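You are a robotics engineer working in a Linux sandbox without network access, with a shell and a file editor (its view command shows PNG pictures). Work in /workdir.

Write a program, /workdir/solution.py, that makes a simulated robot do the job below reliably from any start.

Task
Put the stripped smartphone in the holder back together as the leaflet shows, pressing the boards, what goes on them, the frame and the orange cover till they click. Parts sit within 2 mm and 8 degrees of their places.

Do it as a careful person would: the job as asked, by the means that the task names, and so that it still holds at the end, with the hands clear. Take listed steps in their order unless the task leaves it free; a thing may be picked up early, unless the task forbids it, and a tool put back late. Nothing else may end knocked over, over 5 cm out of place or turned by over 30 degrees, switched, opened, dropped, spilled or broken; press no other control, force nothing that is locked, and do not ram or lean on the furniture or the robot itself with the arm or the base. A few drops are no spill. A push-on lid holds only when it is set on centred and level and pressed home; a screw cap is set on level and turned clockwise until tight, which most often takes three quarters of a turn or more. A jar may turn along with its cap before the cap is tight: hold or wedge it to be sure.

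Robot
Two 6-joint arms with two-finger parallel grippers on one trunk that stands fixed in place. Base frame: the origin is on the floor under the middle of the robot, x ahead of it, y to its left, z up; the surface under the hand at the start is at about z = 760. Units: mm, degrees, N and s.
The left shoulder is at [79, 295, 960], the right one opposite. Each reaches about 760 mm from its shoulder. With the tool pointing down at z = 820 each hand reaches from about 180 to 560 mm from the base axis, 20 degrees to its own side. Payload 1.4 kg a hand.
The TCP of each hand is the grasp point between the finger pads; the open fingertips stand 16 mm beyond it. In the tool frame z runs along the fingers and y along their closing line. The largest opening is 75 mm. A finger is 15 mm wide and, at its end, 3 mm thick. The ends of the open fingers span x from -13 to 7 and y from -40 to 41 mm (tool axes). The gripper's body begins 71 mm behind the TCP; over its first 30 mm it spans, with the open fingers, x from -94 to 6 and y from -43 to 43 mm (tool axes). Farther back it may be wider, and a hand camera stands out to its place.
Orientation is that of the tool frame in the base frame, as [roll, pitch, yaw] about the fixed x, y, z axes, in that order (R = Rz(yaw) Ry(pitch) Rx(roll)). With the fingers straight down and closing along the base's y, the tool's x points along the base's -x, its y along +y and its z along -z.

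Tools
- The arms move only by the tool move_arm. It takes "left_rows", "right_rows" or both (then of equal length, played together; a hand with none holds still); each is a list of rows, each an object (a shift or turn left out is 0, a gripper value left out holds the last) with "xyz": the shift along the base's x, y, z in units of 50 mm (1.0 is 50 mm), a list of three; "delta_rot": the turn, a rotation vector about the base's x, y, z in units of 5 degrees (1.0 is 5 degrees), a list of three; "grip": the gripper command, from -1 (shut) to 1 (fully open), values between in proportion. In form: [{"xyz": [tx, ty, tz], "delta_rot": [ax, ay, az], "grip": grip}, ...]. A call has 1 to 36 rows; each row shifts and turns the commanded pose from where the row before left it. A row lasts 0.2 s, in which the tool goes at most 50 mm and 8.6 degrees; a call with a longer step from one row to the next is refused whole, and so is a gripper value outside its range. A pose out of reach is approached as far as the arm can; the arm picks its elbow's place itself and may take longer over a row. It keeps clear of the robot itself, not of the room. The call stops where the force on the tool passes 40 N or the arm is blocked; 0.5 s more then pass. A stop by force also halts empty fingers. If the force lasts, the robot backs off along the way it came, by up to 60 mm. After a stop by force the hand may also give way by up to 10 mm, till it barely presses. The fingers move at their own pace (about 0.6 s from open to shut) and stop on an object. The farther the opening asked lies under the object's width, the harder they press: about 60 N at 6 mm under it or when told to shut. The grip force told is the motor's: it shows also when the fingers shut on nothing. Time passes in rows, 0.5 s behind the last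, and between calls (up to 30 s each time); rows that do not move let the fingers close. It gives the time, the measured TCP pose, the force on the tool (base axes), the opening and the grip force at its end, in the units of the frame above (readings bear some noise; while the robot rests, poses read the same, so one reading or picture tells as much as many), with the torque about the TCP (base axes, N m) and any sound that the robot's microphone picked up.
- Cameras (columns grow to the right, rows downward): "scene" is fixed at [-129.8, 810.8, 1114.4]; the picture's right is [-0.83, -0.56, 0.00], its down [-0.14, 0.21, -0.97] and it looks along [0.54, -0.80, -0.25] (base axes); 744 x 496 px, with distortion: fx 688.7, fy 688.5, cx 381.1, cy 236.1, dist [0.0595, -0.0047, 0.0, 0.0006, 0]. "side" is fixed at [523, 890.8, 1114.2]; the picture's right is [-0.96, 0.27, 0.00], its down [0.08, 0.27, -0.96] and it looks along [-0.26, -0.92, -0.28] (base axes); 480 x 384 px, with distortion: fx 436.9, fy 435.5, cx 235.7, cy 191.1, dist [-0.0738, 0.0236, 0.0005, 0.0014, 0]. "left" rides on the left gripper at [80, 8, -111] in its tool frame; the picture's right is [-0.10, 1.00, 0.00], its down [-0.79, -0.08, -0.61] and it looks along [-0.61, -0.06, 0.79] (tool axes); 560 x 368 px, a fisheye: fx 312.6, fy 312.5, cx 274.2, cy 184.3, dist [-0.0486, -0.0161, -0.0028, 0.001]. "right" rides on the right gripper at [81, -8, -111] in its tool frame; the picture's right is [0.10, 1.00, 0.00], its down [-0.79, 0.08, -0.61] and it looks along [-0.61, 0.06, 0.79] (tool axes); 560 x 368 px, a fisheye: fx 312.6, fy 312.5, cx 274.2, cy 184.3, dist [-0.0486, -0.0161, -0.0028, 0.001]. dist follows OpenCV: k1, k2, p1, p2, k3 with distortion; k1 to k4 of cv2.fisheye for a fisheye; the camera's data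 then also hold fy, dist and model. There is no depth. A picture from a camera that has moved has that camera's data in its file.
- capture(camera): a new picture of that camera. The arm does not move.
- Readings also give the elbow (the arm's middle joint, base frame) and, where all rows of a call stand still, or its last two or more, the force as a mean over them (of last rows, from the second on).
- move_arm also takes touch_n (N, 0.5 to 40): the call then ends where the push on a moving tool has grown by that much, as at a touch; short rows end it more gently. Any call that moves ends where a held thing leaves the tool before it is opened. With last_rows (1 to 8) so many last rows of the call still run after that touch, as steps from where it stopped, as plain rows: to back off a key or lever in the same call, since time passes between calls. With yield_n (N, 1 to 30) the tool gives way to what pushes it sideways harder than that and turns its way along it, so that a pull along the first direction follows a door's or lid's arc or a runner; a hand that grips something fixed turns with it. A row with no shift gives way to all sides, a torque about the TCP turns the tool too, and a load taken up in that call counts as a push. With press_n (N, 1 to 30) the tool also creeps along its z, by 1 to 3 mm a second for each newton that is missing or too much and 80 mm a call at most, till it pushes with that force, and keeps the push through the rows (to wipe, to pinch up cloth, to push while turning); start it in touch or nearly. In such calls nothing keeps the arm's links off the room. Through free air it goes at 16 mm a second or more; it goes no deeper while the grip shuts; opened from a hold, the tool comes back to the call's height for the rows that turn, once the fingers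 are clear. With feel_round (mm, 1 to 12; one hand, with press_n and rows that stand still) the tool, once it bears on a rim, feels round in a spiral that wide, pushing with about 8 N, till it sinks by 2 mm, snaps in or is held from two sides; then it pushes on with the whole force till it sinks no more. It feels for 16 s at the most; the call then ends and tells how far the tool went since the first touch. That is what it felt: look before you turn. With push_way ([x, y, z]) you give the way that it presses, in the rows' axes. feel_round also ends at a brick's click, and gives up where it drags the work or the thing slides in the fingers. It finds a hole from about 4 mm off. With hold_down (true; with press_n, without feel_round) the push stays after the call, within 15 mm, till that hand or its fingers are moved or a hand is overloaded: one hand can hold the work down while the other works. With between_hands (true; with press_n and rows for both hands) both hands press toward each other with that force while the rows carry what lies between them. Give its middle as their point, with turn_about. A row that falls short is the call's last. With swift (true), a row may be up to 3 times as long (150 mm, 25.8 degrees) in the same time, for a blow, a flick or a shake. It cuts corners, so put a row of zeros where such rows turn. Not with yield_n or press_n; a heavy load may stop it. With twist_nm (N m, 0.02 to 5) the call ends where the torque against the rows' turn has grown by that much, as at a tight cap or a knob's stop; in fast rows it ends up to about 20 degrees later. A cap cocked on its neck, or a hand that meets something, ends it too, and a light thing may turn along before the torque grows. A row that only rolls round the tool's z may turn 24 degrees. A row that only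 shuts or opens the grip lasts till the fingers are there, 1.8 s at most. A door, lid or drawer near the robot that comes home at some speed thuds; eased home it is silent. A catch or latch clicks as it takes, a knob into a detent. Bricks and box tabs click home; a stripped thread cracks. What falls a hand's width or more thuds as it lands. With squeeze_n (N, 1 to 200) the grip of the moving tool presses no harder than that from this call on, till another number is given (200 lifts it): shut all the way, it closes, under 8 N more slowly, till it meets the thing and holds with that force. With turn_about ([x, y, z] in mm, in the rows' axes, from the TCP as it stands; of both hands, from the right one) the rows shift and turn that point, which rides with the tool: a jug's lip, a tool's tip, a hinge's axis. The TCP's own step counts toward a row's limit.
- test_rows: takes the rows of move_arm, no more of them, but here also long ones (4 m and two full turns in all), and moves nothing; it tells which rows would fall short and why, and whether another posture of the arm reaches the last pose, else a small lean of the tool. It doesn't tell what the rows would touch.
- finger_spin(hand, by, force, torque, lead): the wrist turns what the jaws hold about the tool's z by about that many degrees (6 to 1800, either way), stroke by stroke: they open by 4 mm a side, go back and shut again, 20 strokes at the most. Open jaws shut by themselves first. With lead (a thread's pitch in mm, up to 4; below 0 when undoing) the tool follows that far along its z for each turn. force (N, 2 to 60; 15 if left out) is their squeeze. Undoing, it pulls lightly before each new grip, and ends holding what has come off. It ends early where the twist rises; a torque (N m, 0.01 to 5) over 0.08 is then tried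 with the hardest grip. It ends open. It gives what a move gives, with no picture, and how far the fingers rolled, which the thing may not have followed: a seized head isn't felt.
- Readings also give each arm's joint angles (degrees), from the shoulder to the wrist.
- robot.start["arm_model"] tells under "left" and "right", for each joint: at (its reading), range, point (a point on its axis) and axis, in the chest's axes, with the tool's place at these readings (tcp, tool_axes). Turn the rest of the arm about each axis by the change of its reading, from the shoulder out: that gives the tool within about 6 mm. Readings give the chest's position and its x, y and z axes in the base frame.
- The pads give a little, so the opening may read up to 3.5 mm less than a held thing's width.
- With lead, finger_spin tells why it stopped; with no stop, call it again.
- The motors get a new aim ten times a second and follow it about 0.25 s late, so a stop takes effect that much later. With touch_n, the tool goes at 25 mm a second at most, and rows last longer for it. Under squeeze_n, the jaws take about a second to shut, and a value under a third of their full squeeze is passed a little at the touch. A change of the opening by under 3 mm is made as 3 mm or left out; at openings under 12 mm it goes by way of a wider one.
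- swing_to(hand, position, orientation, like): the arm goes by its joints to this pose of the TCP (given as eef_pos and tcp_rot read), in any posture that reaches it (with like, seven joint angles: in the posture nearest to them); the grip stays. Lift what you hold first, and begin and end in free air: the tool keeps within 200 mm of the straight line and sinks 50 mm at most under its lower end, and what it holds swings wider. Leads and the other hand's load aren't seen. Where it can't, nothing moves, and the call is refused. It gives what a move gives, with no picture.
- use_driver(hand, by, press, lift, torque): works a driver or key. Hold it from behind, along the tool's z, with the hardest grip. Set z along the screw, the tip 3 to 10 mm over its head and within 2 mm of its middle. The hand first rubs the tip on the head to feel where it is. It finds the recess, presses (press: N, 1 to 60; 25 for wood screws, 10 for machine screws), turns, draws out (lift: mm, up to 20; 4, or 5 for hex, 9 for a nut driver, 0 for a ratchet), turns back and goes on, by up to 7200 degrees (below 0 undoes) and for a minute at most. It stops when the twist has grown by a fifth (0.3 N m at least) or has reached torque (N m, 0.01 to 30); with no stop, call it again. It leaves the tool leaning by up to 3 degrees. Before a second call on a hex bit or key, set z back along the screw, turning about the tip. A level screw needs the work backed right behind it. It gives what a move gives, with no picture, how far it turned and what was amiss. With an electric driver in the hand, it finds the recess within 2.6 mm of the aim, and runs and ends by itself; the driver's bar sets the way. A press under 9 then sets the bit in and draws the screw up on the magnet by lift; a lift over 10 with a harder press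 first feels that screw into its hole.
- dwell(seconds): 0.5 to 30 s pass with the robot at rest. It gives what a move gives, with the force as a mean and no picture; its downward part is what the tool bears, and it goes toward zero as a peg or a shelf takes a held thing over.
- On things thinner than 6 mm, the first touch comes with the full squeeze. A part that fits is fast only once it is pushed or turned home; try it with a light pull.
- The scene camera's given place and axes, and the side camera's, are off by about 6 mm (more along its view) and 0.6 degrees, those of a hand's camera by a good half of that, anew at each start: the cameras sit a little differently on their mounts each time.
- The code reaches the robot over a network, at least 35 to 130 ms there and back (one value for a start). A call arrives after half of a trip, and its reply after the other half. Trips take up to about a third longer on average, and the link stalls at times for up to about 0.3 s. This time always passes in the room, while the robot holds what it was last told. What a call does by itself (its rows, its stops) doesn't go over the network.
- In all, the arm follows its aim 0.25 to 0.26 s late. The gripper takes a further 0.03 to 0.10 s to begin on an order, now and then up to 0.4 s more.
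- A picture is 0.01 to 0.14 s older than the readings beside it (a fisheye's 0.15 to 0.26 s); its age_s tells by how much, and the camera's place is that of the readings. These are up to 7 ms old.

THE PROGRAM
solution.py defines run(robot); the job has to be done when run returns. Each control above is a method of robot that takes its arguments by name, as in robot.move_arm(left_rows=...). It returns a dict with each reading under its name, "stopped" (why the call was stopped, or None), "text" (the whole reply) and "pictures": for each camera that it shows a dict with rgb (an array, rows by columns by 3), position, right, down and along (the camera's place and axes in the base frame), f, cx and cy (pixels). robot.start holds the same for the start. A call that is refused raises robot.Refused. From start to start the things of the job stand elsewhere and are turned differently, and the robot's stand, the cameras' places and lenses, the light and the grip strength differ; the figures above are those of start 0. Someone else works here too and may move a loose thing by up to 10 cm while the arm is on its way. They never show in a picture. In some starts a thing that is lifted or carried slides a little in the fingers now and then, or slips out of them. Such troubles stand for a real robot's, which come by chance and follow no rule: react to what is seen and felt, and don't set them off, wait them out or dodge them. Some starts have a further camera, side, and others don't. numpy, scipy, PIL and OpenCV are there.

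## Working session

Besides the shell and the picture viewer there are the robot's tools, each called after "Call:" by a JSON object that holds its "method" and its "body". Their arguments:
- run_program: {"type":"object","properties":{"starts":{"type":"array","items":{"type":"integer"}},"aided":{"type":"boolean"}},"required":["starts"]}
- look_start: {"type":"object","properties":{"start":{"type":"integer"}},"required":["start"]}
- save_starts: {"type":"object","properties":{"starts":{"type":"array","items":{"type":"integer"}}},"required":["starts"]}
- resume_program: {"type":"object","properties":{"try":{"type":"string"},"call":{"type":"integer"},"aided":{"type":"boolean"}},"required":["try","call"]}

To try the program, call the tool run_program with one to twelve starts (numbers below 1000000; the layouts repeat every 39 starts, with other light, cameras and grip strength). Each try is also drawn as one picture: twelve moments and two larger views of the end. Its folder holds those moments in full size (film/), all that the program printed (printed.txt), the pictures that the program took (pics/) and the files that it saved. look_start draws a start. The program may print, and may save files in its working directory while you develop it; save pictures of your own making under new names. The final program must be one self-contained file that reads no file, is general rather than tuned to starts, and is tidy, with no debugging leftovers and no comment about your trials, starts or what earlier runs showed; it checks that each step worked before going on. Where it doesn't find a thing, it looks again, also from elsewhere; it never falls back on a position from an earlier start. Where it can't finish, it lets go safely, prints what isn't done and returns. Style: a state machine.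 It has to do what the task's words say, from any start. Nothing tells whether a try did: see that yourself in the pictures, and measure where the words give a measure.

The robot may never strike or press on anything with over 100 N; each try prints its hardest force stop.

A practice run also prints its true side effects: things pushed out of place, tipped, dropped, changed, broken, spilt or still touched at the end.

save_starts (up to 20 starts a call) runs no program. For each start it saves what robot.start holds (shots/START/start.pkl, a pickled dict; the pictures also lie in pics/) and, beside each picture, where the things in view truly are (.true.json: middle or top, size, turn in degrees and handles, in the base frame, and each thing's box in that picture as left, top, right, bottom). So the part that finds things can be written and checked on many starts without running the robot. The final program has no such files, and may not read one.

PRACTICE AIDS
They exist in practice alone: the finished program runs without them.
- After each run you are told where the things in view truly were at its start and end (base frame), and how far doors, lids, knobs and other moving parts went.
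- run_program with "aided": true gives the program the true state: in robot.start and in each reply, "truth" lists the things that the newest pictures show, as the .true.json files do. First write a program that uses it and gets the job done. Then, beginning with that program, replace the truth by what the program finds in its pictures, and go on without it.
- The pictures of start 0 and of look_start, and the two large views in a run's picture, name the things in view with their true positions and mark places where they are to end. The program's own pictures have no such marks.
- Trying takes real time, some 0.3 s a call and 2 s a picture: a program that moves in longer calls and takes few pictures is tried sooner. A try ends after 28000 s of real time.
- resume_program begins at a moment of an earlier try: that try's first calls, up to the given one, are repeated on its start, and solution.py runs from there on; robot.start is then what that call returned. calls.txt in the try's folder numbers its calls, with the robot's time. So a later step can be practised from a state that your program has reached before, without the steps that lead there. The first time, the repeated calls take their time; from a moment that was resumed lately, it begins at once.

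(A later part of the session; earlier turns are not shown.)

```bash
cd /workdir/dev/src; cat 10_geometry* 20_shapes* 25_parts*
```

```text
import copy
import enum
import functools
import itertools
import math
from collections import Counter
from dataclasses import dataclass, replace

import cv2
import numpy as np
from scipy.spatial.transform import Rotation

cv2.setNumThreads(1)
DEG = math.pi / 180


# ---------------------------------------------------------------- geometry

def pose(rotation=None, place=(0, 0, 0)):
    m = np.eye(4)
    if rotation is not None:
        m[:3, :3] = rotation
    m[:3, 3] = place
    return m


def shift(x=0.0, y=0.0, z=0.0):
    return pose(None, (x, y, z))


def inverse(m):
    return pose(m[:3, :3].T, -m[:3, :3].T @ m[:3, 3])


def apply(m, points):
    return np.asarray(points, float) @ m[:3, :3].T + m[:3, 3]


def spin(axis, angle):
    """Rotation matrix about a unit axis (radians)."""
    x, y, z = axis
    c, s = math.cos(angle), math.sin(angle)
    t = 1 - c
    return np.array([[t * x * x + c, t * x * y - s * z, t * x * z + s * y],
                     [t * x * y + s * z, t * y * y + c, t * y * z - s * x],
                     [t * x * z - s * y, t * y * z + s * x, t * z * z + c]])


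def turn(axis, degrees):
    """Pose that turns about the x, y or z axis."""
    return pose(spin(np.eye(3)["xyz".index(axis)], degrees * DEG))


def from_vector(vector):
    angle = math.sqrt(vector @ vector)
    return spin(vector / angle, angle) if angle > 1e-12 else np.eye(3)


def to_vector(rotation):
    return cv2.Rodrigues(np.ascontiguousarray(rotation))[0].ravel() if np.trace(rotation) < 2.99 else \
        0.5 * np.array([rotation[2, 1] - rotation[1, 2], rotation[0, 2] - rotation[2, 0],
                        rotation[1, 0] - rotation[0, 1]]) * (1 + (3 - np.trace(rotation)) / 6)


def from_twist(twist):
    return pose(from_vector(twist[3:]), twist[:3])


def to_twist(m):
    return np.concatenate([m[:3, 3], to_vector(m[:3, :3])])


def miss_between(a, b):
    """The shift and turn that lead from one pose to another, in the outer frame's axes."""
    return np.concatenate([b[:3, 3] - a[:3, 3], to_vector(b[:3, :3] @ a[:3, :3].T)])


def apart(a, b):
    """Distance (mm) and angle (degrees) between two poses."""
    twist = to_twist(inverse(a) @ b)
    return np.linalg.norm(twist[:3]), np.linalg.norm(twist[3:]) / DEG


def heading(m):
    return math.atan2(m[1, 0], m[0, 0]) / DEG


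def unit(vector):
    vector = np.asarray(vector, float)
    return vector / (np.linalg.norm(vector, axis=-1, keepdims=True) + 1e-12)


def certainty(mm, degrees):
    """Information matrix of a pose that is known to within these spreads."""
    spread = np.concatenate([np.broadcast_to(mm, 3), np.broadcast_to(degrees, 3) * DEG])
    return np.diag(spread ** -2.0)


FINGERS_DOWN = pose(np.diag([-1.0, 1.0, -1.0]))


def hand_pose(place, bearing=0.0, lean=0.0):
    """The hand with its fingers closing level, leaning its tips out towards a bearing."""
    return shift(*place) @ turn("z", bearing) @ turn("y", -lean) @ FINGERS_DOWN


# ---------------------------------------------------------------- edge models
# An edge model has a row for each sample point: place, direction, the way into the face that it
# bounds, the colour step expected on entering that face (zero: any), and the normals of the two
# faces that meet there.

UP = np.array([0.0, 0.0, 1.0])
ANY = (0, 0, 0)
BLUE, YELLOW, DARK, WOOD = np.array([[45, 130, 160], [200, 160, 40], [65, 65, 68], [150, 115, 50.0]])


def edge(a, b, inward, step=ANY, faces=(UP, UP), gap=2.0, trim=1.0):
    a, b = np.array(a, float), np.array(b, float)
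    length = np.linalg.norm(b - a)
    trim = min(trim, length / 3)
    along = np.linspace(trim, length - trim, max(2, round((length - 2 * trim) / gap) + 1))
    rest = np.concatenate([unit(b - a), inward, unit(step), *faces])
    return np.hstack([a + along[:, None] * unit(b - a), np.tile(rest, (len(along), 1))])


def outline(x0, x1, y0, y1, z, step=ANY, gap=2.0, trim=1.0):
    """The four edges of a level rectangle."""
    more = dict(step=step, gap=gap, trim=trim)
    return np.vstack([edge((x0, y0, z), (x0, y1, z), (1, 0, 0), **more),
                      edge((x1, y0, z), (x1, y1, z), (-1, 0, 0), **more),
                      edge((x0, y0, z), (x1, y0, z), (0, 1, 0), **more),
                      edge((x0, y1, z), (x1, y1, z), (0, -1, 0), **more)])


def moved(edges, m):
    vectors = edges.reshape(-1, 6, 3).copy()
    vectors[:, [0, 1, 2, 4, 5]] = vectors[:, [0, 1, 2, 4, 5]] @ m[:3, :3].T
    vectors[:, 0] += m[:3, 3]
    return vectors.reshape(-1, 18)


# ---------------------------------------------------------------- the bench
# The mat frame has its origin on the mat under the holder's middle, x away from the robot,
# y along the phone towards its camera end and z up.

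TABLE_Z, TABLE_EDGE, STAND_Z = -6.0, -220.0, 6.8
MAT = (-190.2, 79.9, -330.8, 330.8)
JAWS = [(30.9, 35.95, -21.25, 21.25), (-35.95, -30.9, -21.25, 21.25),
        (-16.3, 16.3, 71.5, 76.53), (-16.3, 16.3, -76.53, -71.5)]
JAW_Z = 19.3
HOLDER = (39.92, 88.0, 15.58)
FLOOR_Z = 19.5
TRAVEL_Z = 68.0
STAND_FRONT, STAND_TOP, PILLAR = 167.0, 855.0, 85.0     # the robot's stand and the radius of a shoulder on it
LEAFLET_FOOT, LEAFLET_NORMAL, LEAFLET_SPAN = np.array([83.0, 0, -3]), np.array([-0.866, 0, 0.5]), (-170, 260)
LEAFLET_CORNERS = np.array([[LEAFLET_FOOT[0] + x, y, z] for x, z in ((0, -3), (35, 57), (200, -3)) for y in LEAFLET_SPAN])
HOLDER_CORNERS = np.array([[x * sx, y * sy, z] for sx, sy in itertools.product((-1, 1), repeat=2)
                           for x, y, z in ((*HOLDER[:2], 0), HOLDER, (36, 77, 22))])
KNOB_CORNERS = np.array(list(itertools.product((-10, 10), (-112, -88), (0, 19))), float)


def bench_edges():
    x, y, z = HOLDER
    x0, x1, y0, y1 = MAT
    rows = [outline(*jaw, JAW_Z, YELLOW - DARK, gap=1.5) for jaw in JAWS]
    for inward, a, b in (((-1, 0, 0), (x, -y, z), (x, y, z)), ((0, 1, 0), (-x, -y, z), (x, -y, z)),
                         ((0, -1, 0), (-x, y, z), (x, y, z))):
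        rows.append(edge(a, b, inward, DARK - BLUE, (np.array(inward),) * 2, gap=3.0, trim=3.0))
    for inward, a, b, beyond in (((-1, 0, 0), (x1, y0, 0), (x1, y1, 0), WOOD),
                                 ((1, 0, 0), (x0, y0, 0), (x0, y1, 0), DARK),
                                 ((0, 1, 0), (x0, y0, 0), (x1, y0, 0), DARK),
                                 ((0, -1, 0), (x0, y1, 0), (x1, y1, 0), DARK)):
        rows.append(edge(a, b, inward, BLUE - beyond, gap=7.0, trim=15.0))
    return np.vstack(rows)


BENCH_EDGES = bench_edges()

# ---------------------------------------------------------------- the hand
# In the tool frame the straight side of the fingers faces the camera (+x), and they flare out
# on the other side.

TIP_Z, TIP_HALF, TIP_THICK = 15.9, 6.0, 2.7
TIP = np.array([0, 0, TIP_Z])
FULL_OPENING = 75.0
WRIST, WRIST_LINK = np.array([-44, 0, -166.3]), 74.0      # where the last two axes meet, and how far behind the one before lies
HAND_HULL = np.array([[x, y, z] for x, z, half in ((6, -58, 55), (-94, -60, 55), (-98, -130, 45), (-90, -200, 50),
                                                   (0, -200, 50), (102, -110, 24), (82, -92, 24))
                      for y in (-half, half)])
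FINGER_SECTIONS = [(TIP_Z, -TIP_HALF, TIP_THICK), (1, -18, 5.2), (-12.3, -30, 7.5), (-28, -48, 14), (-45, -70, 21),
                   (-60, -90, 23)]      # z, the flared side's x, thickness


def finger_corners(opening, side):
    return np.array([[x, side * (opening / 2 + y), z] for z, back, thick in FINGER_SECTIONS
                     for x in (TIP_HALF, back) for y in (0, thick)])


def finger_edges(opening):
    rows = []
    for side in (-1, 1):
        inner_tip, outer_tip, knee, root, back_tip, flare = (np.array([
            [5.7, 0, 14.75], [6.06, 2.69, 15.44], [6.18, 7.51, -12.28], [6.26, 21.08, -45], [-6.18, -0.1, 13.95],
            [-30.9, 0.78, -14]]) + [0, opening / 2, 0]) * [1, side, 1]
        front, inner = np.eye(3)[0], np.array([0, -side, 0])
        for a, b, inward, face in ((outer_tip, knee, inner, front), (knee, root, inner, front),
                                   (inner_tip, outer_tip, -UP, front), (inner_tip, back_tip, -UP, inner),
                                   (back_tip, flare, front, inner)):
            rows.append(edge(a, b, inward, (-0.4, -1, -1), (face, face), gap=1.6, trim=1.5))
    return np.vstack(rows)


# ---------------------------------------------------------------- the parts
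# A part's frame has its origin under its middle and, once it is seated, the mat frame's axes.

class Paint(enum.Enum):
    """Brightness against the mat's (log), red over green, green over blue; then their spreads."""
    MAT = (-0.2, -0.22, -0.065, 0.35, 0.055, 0.03)
    TABLE = (-1.2, 0.035, 0.04, 0.3, 0.04, 0.035)
    WOOD = (-0.1, 0.13, 0.25, 0.4, 0.04, 0.06)
    RED = (-0.28, 0.31, 0.02, 0.3, 0.09, 0.04)
    AMBER = (-0.1, 0.17, 0.135, 0.35, 0.05, 0.045)
    ORANGE = (-0.2, 0.27, 0.125, 0.4, 0.055, 0.04)
    BLACK = (-0.85, -0.01, 0.0, 0.4, 0.05, 0.04)
    GREY = (-0.45, -0.01, 0.01, 0.35, 0.045, 0.04)
    STEEL = (0.0, 0.01, 0.025, 0.45, 0.04, 0.035)
    WHITE = (0.4, 0.0, 0.02, 0.35, 0.045, 0.04)
    GOLD = (0.1, 0.08, 0.16, 0.5, 0.045, 0.06)
    YELLOW = (0.05, 0.1, 0.26, 0.35, 0.045, 0.09)
    BLUE = (-0.3, -0.07, -0.14, 0.3, 0.045, 0.045)
    GREEN = (-0.45, -0.19, 0.14, 0.4, 0.11, 0.07)
    NAVY = (-0.5, -0.06, -0.07, 0.4, 0.06, 0.06)
    SHADOW = (-1.5, -0.12, -0.04, 0.5, 0.08, 0.04)
    DIM_WHITE = (-0.35, -0.04, 0.0, 0.35, 0.06, 0.04)
    DIM_ORANGE = (-0.75, 0.18, 0.11, 0.4, 0.07, 0.05)
    MIRROR = (-0.6, -0.2, -0.045, 0.4, 0.09, 0.035)

    @property
    def rgb(self):
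        light, warm, green = self.value[:3]
        return math.exp(light) * (1 + np.array([2 * warm + green, green - warm, -warm - 2 * green]))


PAINTS = list(Paint)
TINTS = np.float32([paint.value for paint in PAINTS]).reshape(-1, 2, 3)


@dataclass
class Shape:
    """A block, a disc or a flat patch on a part; one without paint is a hole."""
    size: tuple
    z: tuple
    paint: Paint
    side: Paint = None
    at: tuple = (0.0, 0.0)
    corner: float = 0.0
    solid: bool = True

    def covers(self, points, margin=0.0):
        beyond = np.abs(points[:, :2] - self.at) - np.array(self.size) / 2 + self.corner
        return np.linalg.norm(np.maximum(beyond, 0), axis=1) + np.minimum(beyond.max(1), 0) < self.corner + margin

    def rim(self, gap):
        """Points round its outline, and their outward normals."""
        flat, points, normals = np.array(self.size) / 2 - self.corner, [], []
        trim = 0 if self.corner else 0.9
        for normal in np.array([[1, 0], [0, 1], [-1, 0], [0, -1]]):
            across = normal[::-1] * [-1, 1]
            out, half = abs(flat @ normal), abs(flat @ across)
            if half > trim:
                for along in np.linspace(trim - half, half - trim, max(2, int(2 * half / gap))):
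                    points.append((out + self.corner) * normal + along * across)
                    normals.append(normal)
            count = math.ceil(self.corner * math.pi / 2 / gap)
            for angle in (np.arange(count) + 0.5) * math.pi / 2 / max(count, 1):
                normals.append(normal * math.cos(angle) + across * math.sin(angle))
                points.append(out * normal + half * across + self.corner * normals[-1])
        return np.array(points) + self.at, np.column_stack([normals, np.zeros(len(normals))])


def patch(size, z, paint, at=(0.0, 0.0), corner=0.0):
    return Shape(size, (z, z), paint, None, at, corner, False)


def spot(width, z, paint, at=(0.0, 0.0)):
    return patch((width, width), z, paint, at, width / 2)


def socket(size, at, board):
    """The low wall round a seat on a board."""
    return [Shape((size[0] + 2.5, size[1] + 2.5), (2, 3.1), Paint.WHITE, None, at), patch(size, 2.85, board, at)]


@dataclass
class Grip:
    """Two opposite faces: their normal's axis, their middle, how far apart and how long and high they are."""
    axis: int
    middle: tuple
    width: float
    length: float
    z: tuple
    floor: float        # the fingers stay this far over the part's underside at its seat
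    cost: float = 0.0


class Guide(enum.Enum):
    """What leads a part into its seat; the value is the way to draw its low corner, outwards or inwards."""
    POCKET = 1
    NOTHING = 0
    LID = -1


class Part:
    """A part with its seat (on the phone or on a board), the height of the rim round that, and where to press it."""

    def __init__(self, name, shapes, seat, symmetry, rim, grips=None, floor=0.0, on=None, guide=Guide.POCKET,
                 clicks=True, press=(0, 0, 0), on_stand=False):
        self.name, self.shapes, self.symmetry, self.on, self.clicks = name, shapes, symmetry, on, clicks
        self.seat, self.rim, self.guide, self.on_stand = shift(*seat), rim, guide, on_stand
        self.press_at, self.press_opening = np.array(press[:2], float), press[2]
        solids = [shape for shape in shapes if shape.solid]
        self.half = np.max([np.abs(s.at) + np.array(s.size) / 2 for s in solids], axis=0)
        self.height = max(s.z[1] for s in solids)
        self.radius = np.linalg.norm(self.half)
        self.small = self.radius < 12
        self.middle = np.array([0, 0, self.height / 2])
        self.corners = np.array(list(itertools.product(*zip(-self.half, self.half), (0, self.height))))
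        self.skirt = np.array([[*point, min(self.height, 3)] for point in Shape(2 * self.half, (0, 0), None).rim(1.5)[0]])
        self.blocks = np.array([[[*(s.at + k * np.array(s.size) / 2), z] for k, z in zip((-1, 1), s.z)] for s in solids])
        self.grips = grips or [Grip(axis, (0, 0), 2 * self.half[axis], 2 * self.half[1 - axis], (0, self.height), floor)
                               for axis in (0, 1) if 2 * self.half[axis] < FULL_OPENING - 10]
        self.edges = np.vstack([rows for shape in shapes for rows in self.edges_of(shape)])
        self.samples = np.vstack([rows for shape in shapes if shape.paint for rows in self.samples_of(shape)])

    def edges_of(self, shape):
        points, outward = shape.rim(1.2 if self.radius < 20 else 2.0)
        below = [s.paint for s in self.shapes[:self.shapes.index(shape)] if s.covers(np.array([shape.at]))[0]]
        step = unit(shape.paint.rgb - below[-1].rgb) if below and shape.paint and below[-1] else ANY
        each = np.ones((len(points), 1))
        along = np.cross(UP, outward)
        yield np.hstack([points, each * shape.z[1], along, -outward, each * step, each * UP, each * UP])
        if shape.side:
            facing = outward - 0.25 * UP
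            yield np.hstack([points, each * shape.z[0], along, each * UP, each * ANY, facing, facing])
            yield np.hstack([points, each * shape.z[0], along, -outward, each * ANY, each * -UP, each * -UP])

    def samples_of(self, shape):
        """Rows of place, normal, area and paint over its faces."""
        def rows(points, z, normals, area, paint):
            return np.column_stack(np.broadcast_arrays(*points.T, z, *np.transpose(normals), area, PAINTS.index(paint)))
        size, gap = np.array(shape.size), max(1.1, math.sqrt(np.prod(shape.size)) / 9)
        counts = np.ceil(size / gap).astype(int)
        grid = (np.indices(counts).reshape(2, -1).T + 0.5) / counts * size - size / 2 + shape.at
        grid = grid[shape.covers(grid)]
        later = self.shapes[self.shapes.index(shape) + 1:]
        bare = ~np.any([s.covers(grid) for s in later] + [np.zeros(len(grid), bool)], axis=0)
        yield rows(grid[bare], shape.z[1], UP, np.prod(size / counts), shape.paint)
        if shape.side:
            yield rows(grid, shape.z[0], -UP, np.prod(size / counts), shape.paint)
            points, outward = shape.rim(1.5 * gap)
            for part in (0.3, 0.7):
                yield rows(points, np.interp(part, (0, 1), shape.z), outward, 0.75 * gap * np.ptp(shape.z), shape.side)

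    def edges_from(self, eye):
        """The edges that the part itself doesn't hide from a place in its frame."""
        points = self.edges[:, None, :3]
        way = unit(eye - points) + 1e-9
        inset = np.array([0.5, 0.5, 0.3])
        a, b = (self.blocks[:, 0] + inset - points) / way, (self.blocks[:, 1] - inset - points) / way
        hidden = np.maximum(np.minimum(a, b).max(2), 0.6) < np.maximum(a, b).min(2)
        return self.edges[~hidden.any(1)]

    def turns(self):
        """The turns about its z that leave it as it is."""
        return [turn("z", 360 * i / self.symmetry) for i in range(self.symmetry)]

    def facings(self):
        """The rotations that lay it on each of its faces, the upright one first."""
        sides = [turn("x", 90), turn("x", 180)] + [turn("y", 90)] * (self.symmetry < 4)
        return [np.eye(4)] + sides * int(self.small)


def make_parts():
    """The parts in the leaflet's order."""
    p = Paint
    loose = dict(rim=2.1, floor=2.6, clicks=False)
    logic = Part("logic board", [
        Shape((50, 34.5), (0, 2), p.NAVY, p.SHADOW), *socket((13.1, 15.2), (13.15, -7.85), p.NAVY),
        *socket((15.2, 14.2), (-11.5, -6.7), p.NAVY), *socket((10.2, 10.2), (12.0, 10.7), p.NAVY),
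        *socket((12.2, 12.2), (-12.5, 10.2), p.NAVY),
        *[Shape((3.5, 12.05), (2, 6.55), p.STEEL, None, (x, 0.1)) for x in (-23.27, 23.27)]],
        (0, 30.7, FLOOR_Z), 1, 2.1, on_stand=True,
        grips=[Grip(0, (0, 0.1), 50, 12, (2, 6.5), 3.0)] + [Grip(1, (x, 0.1), 12, 3.5, (2, 6.5), 3.4, 3) for x in (-23.3, 23.3)])
    charging = Part("charging board", [
        Shape((28.1, 21.3), (0, 2), p.GREEN, p.SHADOW), *socket((12.2, 18.3), (-7.02, -0.36), p.GREEN),
        Shape((7, 6.85), (2, 5.55), p.WHITE, None, (6.75, -7.9))],
        (-5.6, -53.5, FLOOR_Z), 1, 2.1, on_stand=True, press=(-1, 2, 0),
        grips=[Grip(axis, (6.75, -7.9), 7, 7, (2, 5.5), floor) for axis, floor in ((0, 3.3), (1, 2.7))])
    return [
        Part("headphone module", [Shape((7.9, 12.9), (0, 5.7), p.WHITE, p.DIM_WHITE),
                                  *[patch((5.85, 1.55), 5.9, p.GOLD, (0, y)) for y in (-3.63, 0, 3.63)]],
             (17, 57.8, FLOOR_Z), 2, **loose),
        Part("selfie camera", [Shape((9.1, 9.1), (0, 5.0), p.AMBER, p.DIM_ORANGE), spot(5.85, 5.25, p.BLACK)],
             (-17, 59.5, FLOOR_Z), 4, **loose),
        Part("earpiece", [Shape((13.95, 6.95), (0, 4.95), p.BLACK, p.SHADOW), patch((11.4, 4.9), 5.15, p.RED)],
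             (0, 61, FLOOR_Z), 2, **loose),
        Part("vibration motor", [Shape((9.85, 9.85), (0, 5.1), p.WHITE, p.MIRROR, corner=4.925), spot(6.6, 5.25, p.BLUE)],
             (17.5, -55.5, FLOOR_Z), 12, **loose),
        charging, logic,
        Part("sim reader", [Shape((13.1, 15.1), (0, 3.7), p.WHITE, p.DIM_WHITE), patch((7.9, 8.9), 3.9, p.RED),
                            patch((4.7, 5.3), 3.95, p.GOLD)],
             (13.15, -7.85, 2), 2, 1.6, floor=1.6, on=logic, on_stand=True),
        Part("shield can", [Shape((15.0, 14.05), (0, 3.7), p.GOLD, p.GREEN)],
             (-11.6, -8.2, 2), 2, 1.6, floor=1.6, on=logic, on_stand=True),
        Part("wide camera", [Shape((10, 10), (0, 5.15), p.BLACK, p.SHADOW), spot(5.8, 5.9, p.BLUE), spot(2.8, 5.9, p.BLACK)],
             (12.0, 10.7, 2), 4, 1.6, floor=2.4, on=logic),
        Part("main camera", [Shape((11.9, 11.9), (0, 6.75), p.WHITE, p.MIRROR), spot(9.65, 7.15, p.BLACK)],
             (-12.5, 10.2, 2), 4, 1.6, floor=3.4, on=logic),
        Part("loudspeaker", [Shape((11.9, 18), (0, 5.2), p.GREY, p.SHADOW), patch((8.5, 13.3), 5.6, p.STEEL)],
             (-6.7, -0.6, 2), 2, 1.6, floor=2.3, on=charging),
        Part("battery", [Shape((48, 52), (0, 5.85), p.WHITE, p.DIM_WHITE), patch((48, 4.4), 5.9, p.YELLOW, (0, 23.8))],
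             (0, -15.1, FLOOR_Z), 1, **loose),
        Part("link strip", [Shape((7.2, 60.2), (4.3, 5.27), p.AMBER),
                            *[Shape((6.3, 5.1), (0, 5.55), p.WHITE, p.SHADOW, (0, y)) for y in (-33.33, 33.33)]],
             (1.4, -14.7, FLOOR_Z + 2), 2, 1.6, guide=Guide.NOTHING, press=(0, 0, 64),
             grips=[Grip(0, (0, 0), 7, 30, (4.3, 5.3), 3.6)]),
        Part("connector clip", [Shape((18.6, 9.1), (1.4, 2.35), p.STEEL),
                                *[Shape((5.6, 8.9), (0, 3.6), p.STEEL, p.MIRROR, (x, 0)) for x in (-12.1, 12.1)],
                                *[spot(1.85, 3.7, p.BLACK, (x, 0)) for x in (-12.0, 12.0)]],
             (1.4, -11.7, 5.7), 2, 0.8, floor=1.0, on=logic, guide=Guide.NOTHING, on_stand=True),
        Part("mid frame", [Shape((55.6, 137), (0, 10.5), p.GREY, p.SHADOW, corner=7.2), patch((53, 53.9), 10.5, None, (0, -14.95)),
                           patch((36.6, 13.4), 10.7, p.WHITE, (0, 23.66)), spot(10.7, 10.5, None, (-12.5, 40.75)),
                           spot(8.7, 10.5, None, (12.1, 41.25))],
             (0, 0, FLOOR_Z), 1, 4.0, floor=4.0, guide=Guide.LID, press=(0, -13, 66)),
        Part("rear cover", [Shape((59.05, 140), (0, 10.3), p.ORANGE, p.DIM_ORANGE, corner=9.3),
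                            patch((41.9, 17.9), 10.7, p.BLACK, (0, 40.73), 5.2)],
             (0, 0, FLOOR_Z + 1), 1, 7.0, floor=4.0, guide=Guide.LID, press=(0, 0, 40))]
```

```bash
cd /workdir/dev/src; cat 30_view* 35_find*
```

```text
# ---------------------------------------------------------------- pictures

class View:
    """A picture with its lens and its camera's pose."""

    def __init__(self, picture):
        self.rgb = picture["rgb"]
        self.focal = np.array([picture["f"], picture.get("fy", picture["f"])])
        self.centre = np.array([picture["cx"], picture["cy"]])
        self.dist = np.array(picture.get("dist", np.zeros(5)), float)
        self.fisheye = picture.get("model") == "fisheye"
        axes = np.array([picture["right"], picture["down"], picture["along"]]).T
        self.camera = pose(Rotation.from_matrix(axes).as_matrix(), picture["position"])
        self.free = np.zeros(self.rgb.shape[:2], bool)
        self.free[4:-4, 4:-4] = True
        self.q = self.opening = self.hand = None

    def tints(self):
        """Its colours as Paint gives them, with the mat as the standard of light."""
        image = self.rgb.astype(np.float32)
        mat = (blueness(image) > 0.9) & self.free
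        if mat.sum() < 200:
            mat = self.free
        else:
            cast = np.median(image[mat][:, 1] / image[mat][:, 2]) / 0.84
            image *= np.float32([1 / cast, 1, cast])
        light = image[..., 1:].mean(2)
        total, share = (cv2.GaussianBlur(cv2.resize(np.float32(a), None, fx=1 / 8, fy=1 / 8, interpolation=cv2.INTER_AREA),
                                         (0, 0), 3) for a in (light * mat, mat))
        level = cv2.resize((total + 0.02 * np.median(light[mat])) / (share + 0.02), light.shape[::-1])
        red, green, blue = np.moveaxis(image / (level[..., None] + 1), 2, 0)
        whole = red + green + blue + 0.2
        return np.dstack([np.log(whole / 3), (red - green) / whole, (green - blue) / whole]).astype(np.float32)

    @property
    def eye(self):
        return self.camera[:3, 3]

    def lens(self, points):
        """Pixels of points in the camera's frame."""
        k, flat, depth = self.dist, points[..., :2], points[..., 2:]
        if self.fisheye:
            radius = np.linalg.norm(flat, axis=-1, keepdims=True) + 1e-9
            angle = np.minimum(np.arctan2(radius, depth), 1.3)
            a2 = angle * angle
            flat = flat * angle * (1 + a2 * (k[0] + a2 * (k[1] + a2 * (k[2] + a2 * k[3])))) / radius
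        else:
            flat = np.clip(flat / np.maximum(depth, 1e-3), -1.2, 1.2)
            r2 = (flat * flat).sum(-1, keepdims=True)
            flat = flat * (1 + r2 * (k[0] + r2 * k[1]))
        return flat * self.focal + self.centre

    def pixels(self, points):
        return self.lens(apply(inverse(self.camera), points))

    def shows(self, pixels):
        rows, columns = self.free.shape
        u = np.clip(np.rint(pixels[..., 0]).astype(int), 0, columns - 1)
        v = np.clip(np.rint(pixels[..., 1]).astype(int), 0, rows - 1)
        return self.free[v, u]

    def colours(self, pixels, image=None):
        flat = pixels.astype(np.float32).reshape(-1, pixels.shape[-2], 2)
        image = self.rgb.astype(np.float32) if image is None else image
        parts = [cv2.remap(image, flat[i:i + 30000], None, cv2.INTER_LINEAR) for i in range(0, len(flat), 30000)]
        return np.concatenate(parts).reshape(*pixels.shape[:-1], -1)

    def plan(self, x, y, z):
        """Colours on a level grid (rows x, columns y), and where they are seen."""
        pixels = self.pixels(np.stack(np.broadcast_arrays(x[:, None], y[None], z), -1))
        return self.colours(pixels), self.shows(pixels)

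    def hide_hand(self, mount, margin, cargo=()):
        """Leaves out what the fingers, and any convex things in them, cover."""
        hidden = np.zeros(self.free.shape, np.uint8)
        fingers = [finger_corners(self.opening, side) for side in (-1, 1)]
        for piece in [*(f[:12] for f in fingers), *(f[8:] for f in fingers), *cargo]:
            corners = self.lens(apply(inverse(mount), piece))
            cv2.fillConvexPoly(hidden, cv2.convexHull(np.rint(16 * corners).astype(np.int32)), 1, shift=4)
        hidden = cv2.dilate(hidden, cv2.getStructuringElement(cv2.MORPH_ELLIPSE, (2 * margin + 1,) * 2))
        v, u = np.indices(hidden.shape)
        self.free = (hidden == 0) & (np.hypot(u - self.centre[0], v - self.centre[1]) < 0.9 * self.focal[0])
        self.free &= (v > 3) & (v < self.centre[1] + 0.3 * self.focal[1]) & (u > 3) & (u < u.max() - 3)


def find_edges(view, placed, edges, reach):
    """Looks across each visible model edge for the picture's edge.

    Returns its offsets (pixels), their strengths, and the offsets' slopes for a twist of the model.
    """
    to_camera = inverse(view.camera) @ placed
    sight = unit(inverse(to_camera)[:3, 3] - edges[:, :3])
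    edges = edges[((sight * edges[:, 12:15]).sum(1) > 0.03) | ((sight * edges[:, 15:18]).sum(1) > 0.03)]
    points = apply(to_camera, edges[:, :3])
    pixels = view.lens(points)
    seen = view.shows(pixels)
    edges, points, pixels = edges[seen], points[seen], pixels[seen]
    if not len(edges):
        return np.zeros(0), np.zeros(0), np.zeros((0, 6))
    slopes = np.stack([view.lens(points + 0.01 * axis) - pixels for axis in to_camera[:3, :3].T], 1) / 0.01
    along = unit((slopes * edges[:, 3:6, None]).sum(1))
    across = np.stack([-along[:, 1], along[:, 0]], 1)
    across *= np.where(((slopes * edges[:, 6:9, None]).sum(1) * across).sum(1) < 0, -1, 1)[:, None]
    steps = np.arange(-reach - 1, reach + 1.01, 0.5)
    grid = (pixels[:, None, None] + steps[:, None, None] * across[:, None, None]
            + np.array([-1.0, 0, 1])[:, None] * along[:, None, None]).astype(np.float32)
    profile = cv2.remap(view.rgb.astype(np.float32), grid.reshape(len(edges), -1, 2), None, cv2.INTER_CUBIC)
    profile = profile.reshape(len(edges), len(steps), 3, 3).mean(2)
    change, steps = profile[:, 2:] - profile[:, :-2], steps[1:-1]
    size = np.linalg.norm(change, axis=2) + 1e-6
    expected = np.maximum((change * edges[:, None, 9:12]).sum(2), 0) ** 2 / size
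    response = np.where(edges[:, 9:12].any(1)[:, None], expected, size)
    before, middle, after = response[:, :-2], response[:, 1:-1], response[:, 2:]
    merit = np.where((middle >= before) & (middle >= after), middle, 0) * np.exp(-0.5 * (steps[1:-1] / reach) ** 2)
    best = np.arange(len(edges)), merit.argmax(1)
    a, b, c = before[best], middle[best], after[best]
    offsets = steps[1:-1][best[1]] + 0.25 * np.clip((a - c) / (a - 2 * b + c - 1e-9), -1, 1)
    slopes = (slopes * across[:, None]).sum(2)
    return offsets, np.where(merit[best] > 0, b, 0), np.hstack([slopes, np.cross(edges[:, :3], slopes)])


@dataclass
class Fit:
    pose: np.ndarray
    information: np.ndarray
    matched: float      # how many sample points lie on an edge of the picture
    share: float        # and what part of the visible ones that is
    resemblance: float = 0.0


def fit_edges(sights, start, information, reaches, expected=None):
    """The pose at which edge models lie best on their pictures; sights are (view, edges) pairs."""
    expected = start if expected is None else expected
    placed, total, matched, count = start, information, 0.0, 0
    for reach in reaches:
        offsets, strengths, slopes = map(np.concatenate, zip(*(
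            find_edges(view, placed, edges, reach) for view, edges in sights)))
        trust = strengths ** 2 / (strengths ** 2 + 6.0 ** 2)
        strayed, twist = to_twist(inverse(expected) @ placed), np.zeros(6)
        for width in (0.8, 0.6, 0.4, 0.3, 0.3):
            weights = 4 * trust / (1 + ((offsets - slopes @ twist) / max(width * reach, 0.5)) ** 2) ** 2
            total = (slopes * weights[:, None]).T @ slopes + information
            twist = np.linalg.solve(total, slopes.T @ (weights * offsets) - information @ strayed)
        placed = placed @ from_twist(twist)
        matched, count = (trust * (np.abs(offsets - slopes @ twist) < 0.7)).sum(), len(offsets)
    return Fit(placed, total, matched, matched / max(count, 1))


def blueness(colours):
    """From 0 to 1: how much a colour is the mat's."""
    red, green, blue = np.moveaxis(colours, -1, 0)
    cool = (np.minimum(green, blue) - red) / (np.maximum(green, blue) + 25)
    even = green / (blue + 1)
    return np.clip((cool - 0.14) / 0.14, 0, 1) * np.clip((even - 0.58) / 0.1, 0, 1) * np.clip((1.25 - even) / 0.15, 0, 1)


def find_mat(views, height):
    """The mat frame in the base frame, roughly, from pictures whose cameras are in the base frame."""
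    cell, best = 5.0, (0.0, None)
    x, y = np.arange(-100, 1100, cell), np.arange(-800, 800, cell)
    votes = np.zeros((len(x), len(y)), np.float32)
    for view in views:
        colours, seen = view.plan(x, y, height)
        blue = blueness(colours)
        votes += seen * (blue - 0.5 * (1 - blue) * (colours[..., 0] > 1.3 * colours[..., 2] + 10) - 0.1)
    u, v = np.meshgrid(np.arange(-50, 51) * cell, np.arange(-80, 81) * cell, indexing="ij")
    for bearing in range(-12, 13, 2):
        local = apply(turn("z", -bearing), np.stack([u, v, 0 * u], -1))
        depth = np.minimum.reduce([local[..., 0] - MAT[0], MAT[1] - local[..., 0],
                                   local[..., 1] - MAT[2], MAT[3] - local[..., 1]])
        pattern = (np.clip(depth / cell, -1, 1) * (depth > -40)).astype(np.float32)
        scores = cv2.matchTemplate(votes, pattern, cv2.TM_CCORR) / (pattern > 0).sum()
        i, j = np.unravel_index(scores.argmax(), scores.shape)
        if scores[i, j] > best[0]:
            best = scores[i, j], shift(x[i + 50], y[j + 80], height) @ turn("z", bearing)
    return best[1] if best[0] > 0.25 else None


def find_bench(view):
    """Guesses at the bench's pose in a view whose camera pose may be far off."""
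    cell = 2.0
    x, y = np.arange(-260, 150, cell), np.arange(-400, 400, cell)
    u, v = np.meshgrid(x[20:-20], y[20:-20], indexing="ij")
    low, low_seen = view.plan(x, y, 0.0)
    high, high_seen = view.plan(x, y, JAW_Z)
    blue = (blueness(low) - 0.5) * low_seen
    yellow = np.clip(5 * (high[..., 1] - high[..., 2]) / (high.sum(-1) + 30), 0, 1) * high_seen
    guesses = []
    for bearing in (-6, -3, 0, 3, 6):
        a, b, _ = np.moveaxis(apply(turn("z", -bearing), np.stack([u, v, 0 * u], -1)), -1, 0)
        depth = np.minimum.reduce([a - MAT[0], MAT[1] - a, b - MAT[2], MAT[3] - b])
        jaws = sum(((a > x0 - 1) & (a < x1 + 1) & (b > y0) & (b < y1)) for x0, x1, y0, y1 in JAWS).astype(np.float32)
        patterns = ((blue, np.clip(depth / 6, -1, 1) * (np.abs(depth) < 25)),
                    (yellow, 12 * (cv2.GaussianBlur(jaws, (0, 0), 1) - cv2.GaussianBlur(jaws, (0, 0), 3))))
        scores = [cv2.matchTemplate(image.astype(np.float32), pattern.astype(np.float32), cv2.TM_CCORR)
                  for image, pattern in patterns]
        for score in (scores[0] + scores[1], scores[1]):
            i, j = np.unravel_index(score.argmax(), score.shape)
            guesses.append(shift((i - 20) * cell, (j - 20) * cell) @ turn("z", bearing))
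    return guesses


# ---------------------------------------------------------------- finding parts

def over_mat(points):
    """How far points lie within the mat's outline (negative outside)."""
    x, y = points[..., 0], points[..., 1]
    return np.minimum(np.minimum(x - MAT[0], MAT[1] - x), np.minimum(y - MAT[2], MAT[3] - y))


def over_holder(point, margin=0.0):
    return bool(np.all(np.abs(point[:2]) < np.array(HOLDER[:2]) + margin))


def likeness(tint, paint):
    """From 0 to 1: how much tints are those of a paint, given by its number."""
    return np.exp(-0.5 * (((tint - TINTS[paint, 0]) / TINTS[paint, 1]) ** 2).sum(-1))


class Plan:
    """A view as seen from straight above, with each cell's evidence for each paint."""

    def __init__(self, view, middle, reach, cell, hidden=(), height=0.0):
        self.eye, self.cell, self.height = view.eye, cell, height
        x, y = (np.arange(m - r, m + r, cell) for m, r in zip(middle[:2], np.broadcast_to(reach, 2)))
        self.origin = np.array([x[0], y[0]])
        grid = np.stack(np.broadcast_arrays(x[:, None], y[None], height), -1)
        pixels = view.pixels(grid)
        self.tint, self.seen = view.colours(pixels, view.tints), view.shows(pixels)
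        self.seen[[0, -1]] = self.seen[:, [0, -1]] = False
        ground = self.eye + (grid - self.eye) * self.eye[2] / (self.eye[2] - height)
        depth = over_mat(ground)
        mat, table, wood = (likeness(self.tint, PAINTS.index(p)) for p in (Paint.MAT, Paint.TABLE, Paint.WOOD))
        self.plain = np.maximum(mat * (depth > -8), (depth < 6) * np.maximum(table, wood))
        self.plain[self.cover(HOLDER_CORNERS)] = 0.08
        self.seen &= (ground[..., 0] > TABLE_EDGE) & ~self.cover(LEAFLET_CORNERS)
        for corners in hidden:
            self.seen &= ~self.cover(corners)
        self.layers = {}

    def cells(self, points):
        scale = (self.eye[2] - self.height) / (self.eye[2] - points[..., 2:])
        return (self.eye[:2] + (points[..., :2] - self.eye[:2]) * scale - self.origin) / self.cell

    def cover(self, points):
        """The cells behind a convex thing."""
        mask = np.zeros(self.seen.shape, np.uint8)
        cv2.fillConvexPoly(mask, cv2.convexHull(np.rint(self.cells(points)[:, ::-1]).astype(np.int32)), 1)
        return mask > 0

    def evidence(self, paint):
        if paint not in self.layers:
            self.layers[paint] = self.seen * np.log((likeness(self.tint, paint) + 0.015) / (self.plain + 0.04))
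        return self.layers[paint]

    def weigh(self, part, poses, shifts):
        """The evidence for a part at each pose (rows) moved by each level shift (columns), and how much of it is seen."""
        paints, layer = np.unique(part.samples[:, 7].astype(int), return_inverse=True)
        layers = np.float32([self.evidence(paint) for paint in paints])
        scores, shares = np.zeros((2, len(poses), len(shifts)))
        for row, placed in enumerate(poses):
            points, normals = apply(placed, part.samples[:, :3]), part.samples[:, 3:6] @ placed[:3, :3].T
            sight = self.eye - points - [*shifts.mean(0), 0]
            areas = part.samples[:, 6] * (sight * normals).sum(1) / sight[:, 2] * np.where(normals[:, 2] > 0.5, 1, 0.5)
            facing = areas > 0.1 * part.samples[:, 6]
            points, areas = points[facing], areas[facing] / areas[facing].sum()
            scale, cells = (self.eye[2] - self.height) / (self.eye[2] - points[:, 2]) / self.cell, self.cells(points)
            u, v = (np.clip((cells[:, i] + shifts[:, i, None] * scale + 0.5).astype(int), 0, size - 1)
                    for i, size in enumerate(self.seen.shape))
            scores[row], shares[row] = layers[layer[facing], u, v] @ areas, self.seen[u, v] @ areas
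        return scores, shares


class Chart(Plan):
    """The whole bench from straight above, pieced together from many views."""

    def __init__(self, views, paints, hidden):
        self.layers, total = dict.fromkeys(paints, 0.0), 1e-6
        for view in views:
            plan = Plan(view, (-60, 0), (165, 370), 1.6, hidden, 5.0)
            places = np.moveaxis(np.indices(plan.seen.shape), 0, -1) * plan.cell + plan.origin
            weight = plan.seen * (200 ** 2 / (((places - view.eye[:2]) ** 2).sum(-1) + view.eye[2] ** 2)) ** 2
            total = total + weight
            for paint in paints:
                self.layers[paint] = self.layers[paint] + weight * plan.evidence(paint)
        self.layers = {paint: np.float32(layer / total) for paint, layer in self.layers.items()}
        self.eye, self.cell, self.height, self.origin = np.array([0, 0, 1e6]), plan.cell, plan.height, plan.origin
        self.seen = total > 0.02

    def likely_places(self, part, facing, count):
        """Where a part that lies on this face may be."""
        best = np.max([self.layers[paint] for paint in set(part.samples[:, 7].astype(int))], axis=0)
        blurred = cv2.GaussianBlur(np.maximum(best, 0), (0, 0), max(1.0, 0.4 * min(part.half) / self.cell))
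        stride = int(np.clip(min(part.half) / 4, 1, 3))
        places = np.argwhere(blurred[::stride, ::stride] > 0.12) * stride * self.cell + self.origin
        if not len(places):
            return []
        places = places[::1 + len(places) // 2500]
        poses = [resting(part, turn("z", bearing) @ facing, (0, 0), 0.0) for bearing in bearings_of(part, facing)]
        scores, found = self.weigh(part, poses, places)[0].max(0), []
        while len(found) < count and scores.max() > -0.3:
            found.append(places[scores.argmax()])
            scores[np.linalg.norm(places - found[-1], axis=1) < max(12, 0.6 * part.radius)] = -math.inf
        return found


def bearings_of(part, facing):
    """Enough bearings to try for a part on this face."""
    span = 360 / part.symmetry if abs(facing[2, 2]) > 0.5 else 360
    return np.linspace(0, span, math.ceil(span / min(20, 300 / part.radius)), endpoint=False)


def levels_at(part, place, reach):
    """The heights of what may bear a part near a place; None stands for leaning on the mat's edge."""
    depth = over_mat(np.asarray(place))
    if over_holder(place):
        return [FLOOR_Z - 3, FLOOR_Z + 1, FLOOR_Z + 6]
    return ([0.0] * int(depth > -reach) + [TABLE_Z] * int(depth < reach - min(part.half))
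            + [None] * int(-part.radius - reach < depth < reach) + [STAND_Z] * int(part.on_stand and depth > 0))


def resting(part, facing, place, level):
    """The pose of a part with this rotation whose middle is over a place."""
    rotation, corners = facing[:3, :3], part.corners - part.middle
    if level is None:
        beyond = np.array([MAT[0] - place[0], place[0] - MAT[1], MAT[2] - place[1], place[1] - MAT[3]])
        outward = np.array([[-1, 0, 0], [1, 0, 0], [0, -1, 0], [0, 1, 0]])[beyond.argmax()]
        extent, thickness, tilt = (corners @ rotation.T @ outward).max(), (corners @ rotation[2]).max(), 0.0
        for _ in range(4):
            tilt = min(50 * DEG, math.atan2(-TABLE_Z, beyond.max() + extent * math.cos(tilt) - thickness * math.sin(tilt)))
        rotation, level = spin(np.cross(UP, outward), tilt) @ rotation, TABLE_Z
    return shift(place[0], place[1], level - (corners @ rotation[2]).min()) @ pose(rotation) @ shift(*-part.middle)


@dataclass
class Find:
    score: float
    pose: np.ndarray
    level: float


def plans_about(views, part, place, reach, hidden=(), count=3):
    """Plans round a place from the views that show it best."""
    ring = np.array([[place[0] + x, place[1] + y, 5.0] for x, y in itertools.product(np.linspace(-1, 1, 3) * part.radius, repeat=2)])
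    merits = [view.shows(view.pixels(ring)).mean() * (200 / np.linalg.norm(view.eye - ring[4])) ** 2 for view in views]
    return [Plan(views[i], place, part.radius + reach + (50 if over_holder(place, 20) else 24), 0.6 if part.small else 1.1, hidden)
            for i in np.argsort(merits)[::-1][:count] if merits[i] > 0.25 * max(merits) > 0]


def search(plans, part, around, reach, bearings, facing, level):
    """The best pose of a part within reach of a place, and the evidence for it."""
    step = np.clip(min(part.half) / 3, 1.4, 4)
    spread = step * np.arange(-(reach // step), reach // step + 1)
    shifts = np.stack(np.meshgrid(spread, spread), -1).reshape(-1, 2)
    fine = np.stack(np.meshgrid(*[np.linspace(-1, 1, 5)] * 2), -1).reshape(-1, 2)
    around, swing = np.array(around[:2], float), np.ptp(bearings) / max(len(bearings) - 1, 1)
    for _ in range(3):
        poses = [resting(part, turn("z", bearing) @ facing, around, level) for bearing in bearings]
        scores, shares = np.sum([plan.weigh(part, poses, shifts) for plan in plans], axis=0)
        scores /= np.maximum(shares, 0.9)
        i, j = np.unravel_index(scores.argmax(), scores.shape)
        around += shifts[j]
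        found = Find(scores[i, j], shift(*shifts[j]) @ poses[i], level)
        bearings, shifts = bearings[i] + swing * np.linspace(-0.7, 0.7, 3 if part.small else 5), step * fine
        step, swing = step / 2.5, swing / 2.5
    depth = over_mat(around)
    if level == 0 and depth < -1.5 or level is None and depth > 2.5 or level == TABLE_Z and depth > 2 - min(part.half):
        found.score -= 0.5      # it couldn't lie so
    return found


def search_lies(plans, part, place, reach, facings):
    """The best way for a part to lie near a place; the plain ways are preferred."""
    finds = []
    for facing, level in itertools.product(facings, levels_at(part, place, reach) if plans else []):
        finds.append(search(plans, part, place, reach, bearings_of(part, facing), facing, level))
        finds[-1].score -= 0.2 * (facing[2, 2] < 0.5) + 0.1 * (level is None) + 0.15 * (part.on_stand and level != STAND_Z)
    return max(finds, key=lambda find: find.score, default=Find(-math.inf, None, None))


def silhouette(part, placed, margin=1.5):
    return apply(placed, part.corners + margin * np.sign(part.corners - part.middle) * [1, 1, 0.3])


def take_stock(views, parts, hidden, shunned):
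    """Finds these parts in the views, the large ones first; shunned are (part, place) pairs known to be wrong."""
    found, hidden = {}, list(hidden)
    for least, all_faces, small in ((0.9, False, False), (1.2, False, True), (0.7, True, True)):
        missing = [part for part in parts if part not in found and (small or not part.small)]
        if not missing:
            continue
        chart = Chart(views, {int(paint) for part in missing for paint in part.samples[:, 7]}, hidden)
        offers = []
        for part in missing:
            facings, places = part.facings()[:4 if all_faces else 1], []
            for facing in facings:
                for place in chart.likely_places(part, facing, 3 if part.small else 2):
                    if all(np.linalg.norm(place - other) > 8 for other in places + [at for p, at in shunned if p is part]):
                        places.append(place)
            for place in places:
                reach = 7 if part.small else 10
                offers.append((search_lies(plans_about(views, part, place, reach, hidden), part, place, reach, facings), part))
        offers = [offer for offer in offers if offer[0].score > least]
        for find, part in sorted(offers, key=lambda offer: -offer[0].score * offer[1].half.prod() ** 0.3):
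            middle = apply(find.pose, part.middle)[None]
            if part not in found and all(gap_to(middle, [(other.pose, p.blocks)]) > 2 for p, other in found.items()):
                found[part] = find
                hidden.append(silhouette(part, find.pose))
    return found


def fit_part(views, part, start, information, reaches=(3, 2, 1.5), expected=None):
    sights = [(view, part.edges_from(apply(inverse(start), view.eye))) for view in views]
    return fit_edges(sights, start, information, reaches, expected)


def lying(placed, rise, tilt):
    """Information matrix of a part that lies on something, with its height and tilt known so well."""
    to_outer = np.kron(np.eye(2), placed[:3, :3])
    return to_outer.T @ certainty((2, 2, rise), (tilt, tilt, 8)) @ to_outer


def lies_flat(placed):
    return np.abs(placed[2, :3]).max() > math.cos(1.5 * DEG)


def fit_lying(views, part, start):
    """The pose of a part on the bench, from a rough one."""
    if not lies_flat(start):
        return fit_part(views, part, start, lying(start, 1.2, 8 if part.small else 3), (4, 3, 2, 1.5)).pose
    flat = fit_part(views, part, start, lying(start, 0.03, 0.05))
    free = flat if part.small else fit_part(views, part, flat.pose, lying(start, 2, 3), (6, 4, 2.5, 1.5))
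    return free.pose if free.matched > 1.15 * flat.matched + 5 else flat.pose


def resemblance(views, part, placed):
    """From 0 to 1: how well the pictures' colours match those of a part at a pose."""
    points, normals = apply(placed, part.samples[:, :3]), part.samples[:, 3:6] @ placed[:3, :3].T
    total, seen = 0.0, 1e-6
    for view in views:
        pixels = view.pixels(points)
        areas = part.samples[:, 6] * np.maximum((unit(view.eye - points) * normals).sum(1), 0) * view.shows(pixels)
        areas *= np.where(part.samples[:, 5] > 0.5, 1, 0.3)
        total += likeness(view.colours(pixels[None], view.tints)[0], part.samples[:, 7].astype(int)) ** 0.3 @ areas
        seen += areas.sum()
    return total / seen


def best_fit(views, part, expected, information, nudges):
    """The best of several edge fits, begun at these shifts from where a part is expected."""
    fits = [fit_part(views, part, expected @ shift(*nudge), information, (2.5, 1.5, 1.5), expected) for nudge in nudges]
    for fit in fits:
        fit.resemblance = resemblance(views, part, fit.pose)
    return max(fits, key=lambda f: (f.share + 0.1) * (f.resemblance + 0.1) * (1 - 0.01 * apart(expected, f.pose)[0] ** 2))
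```

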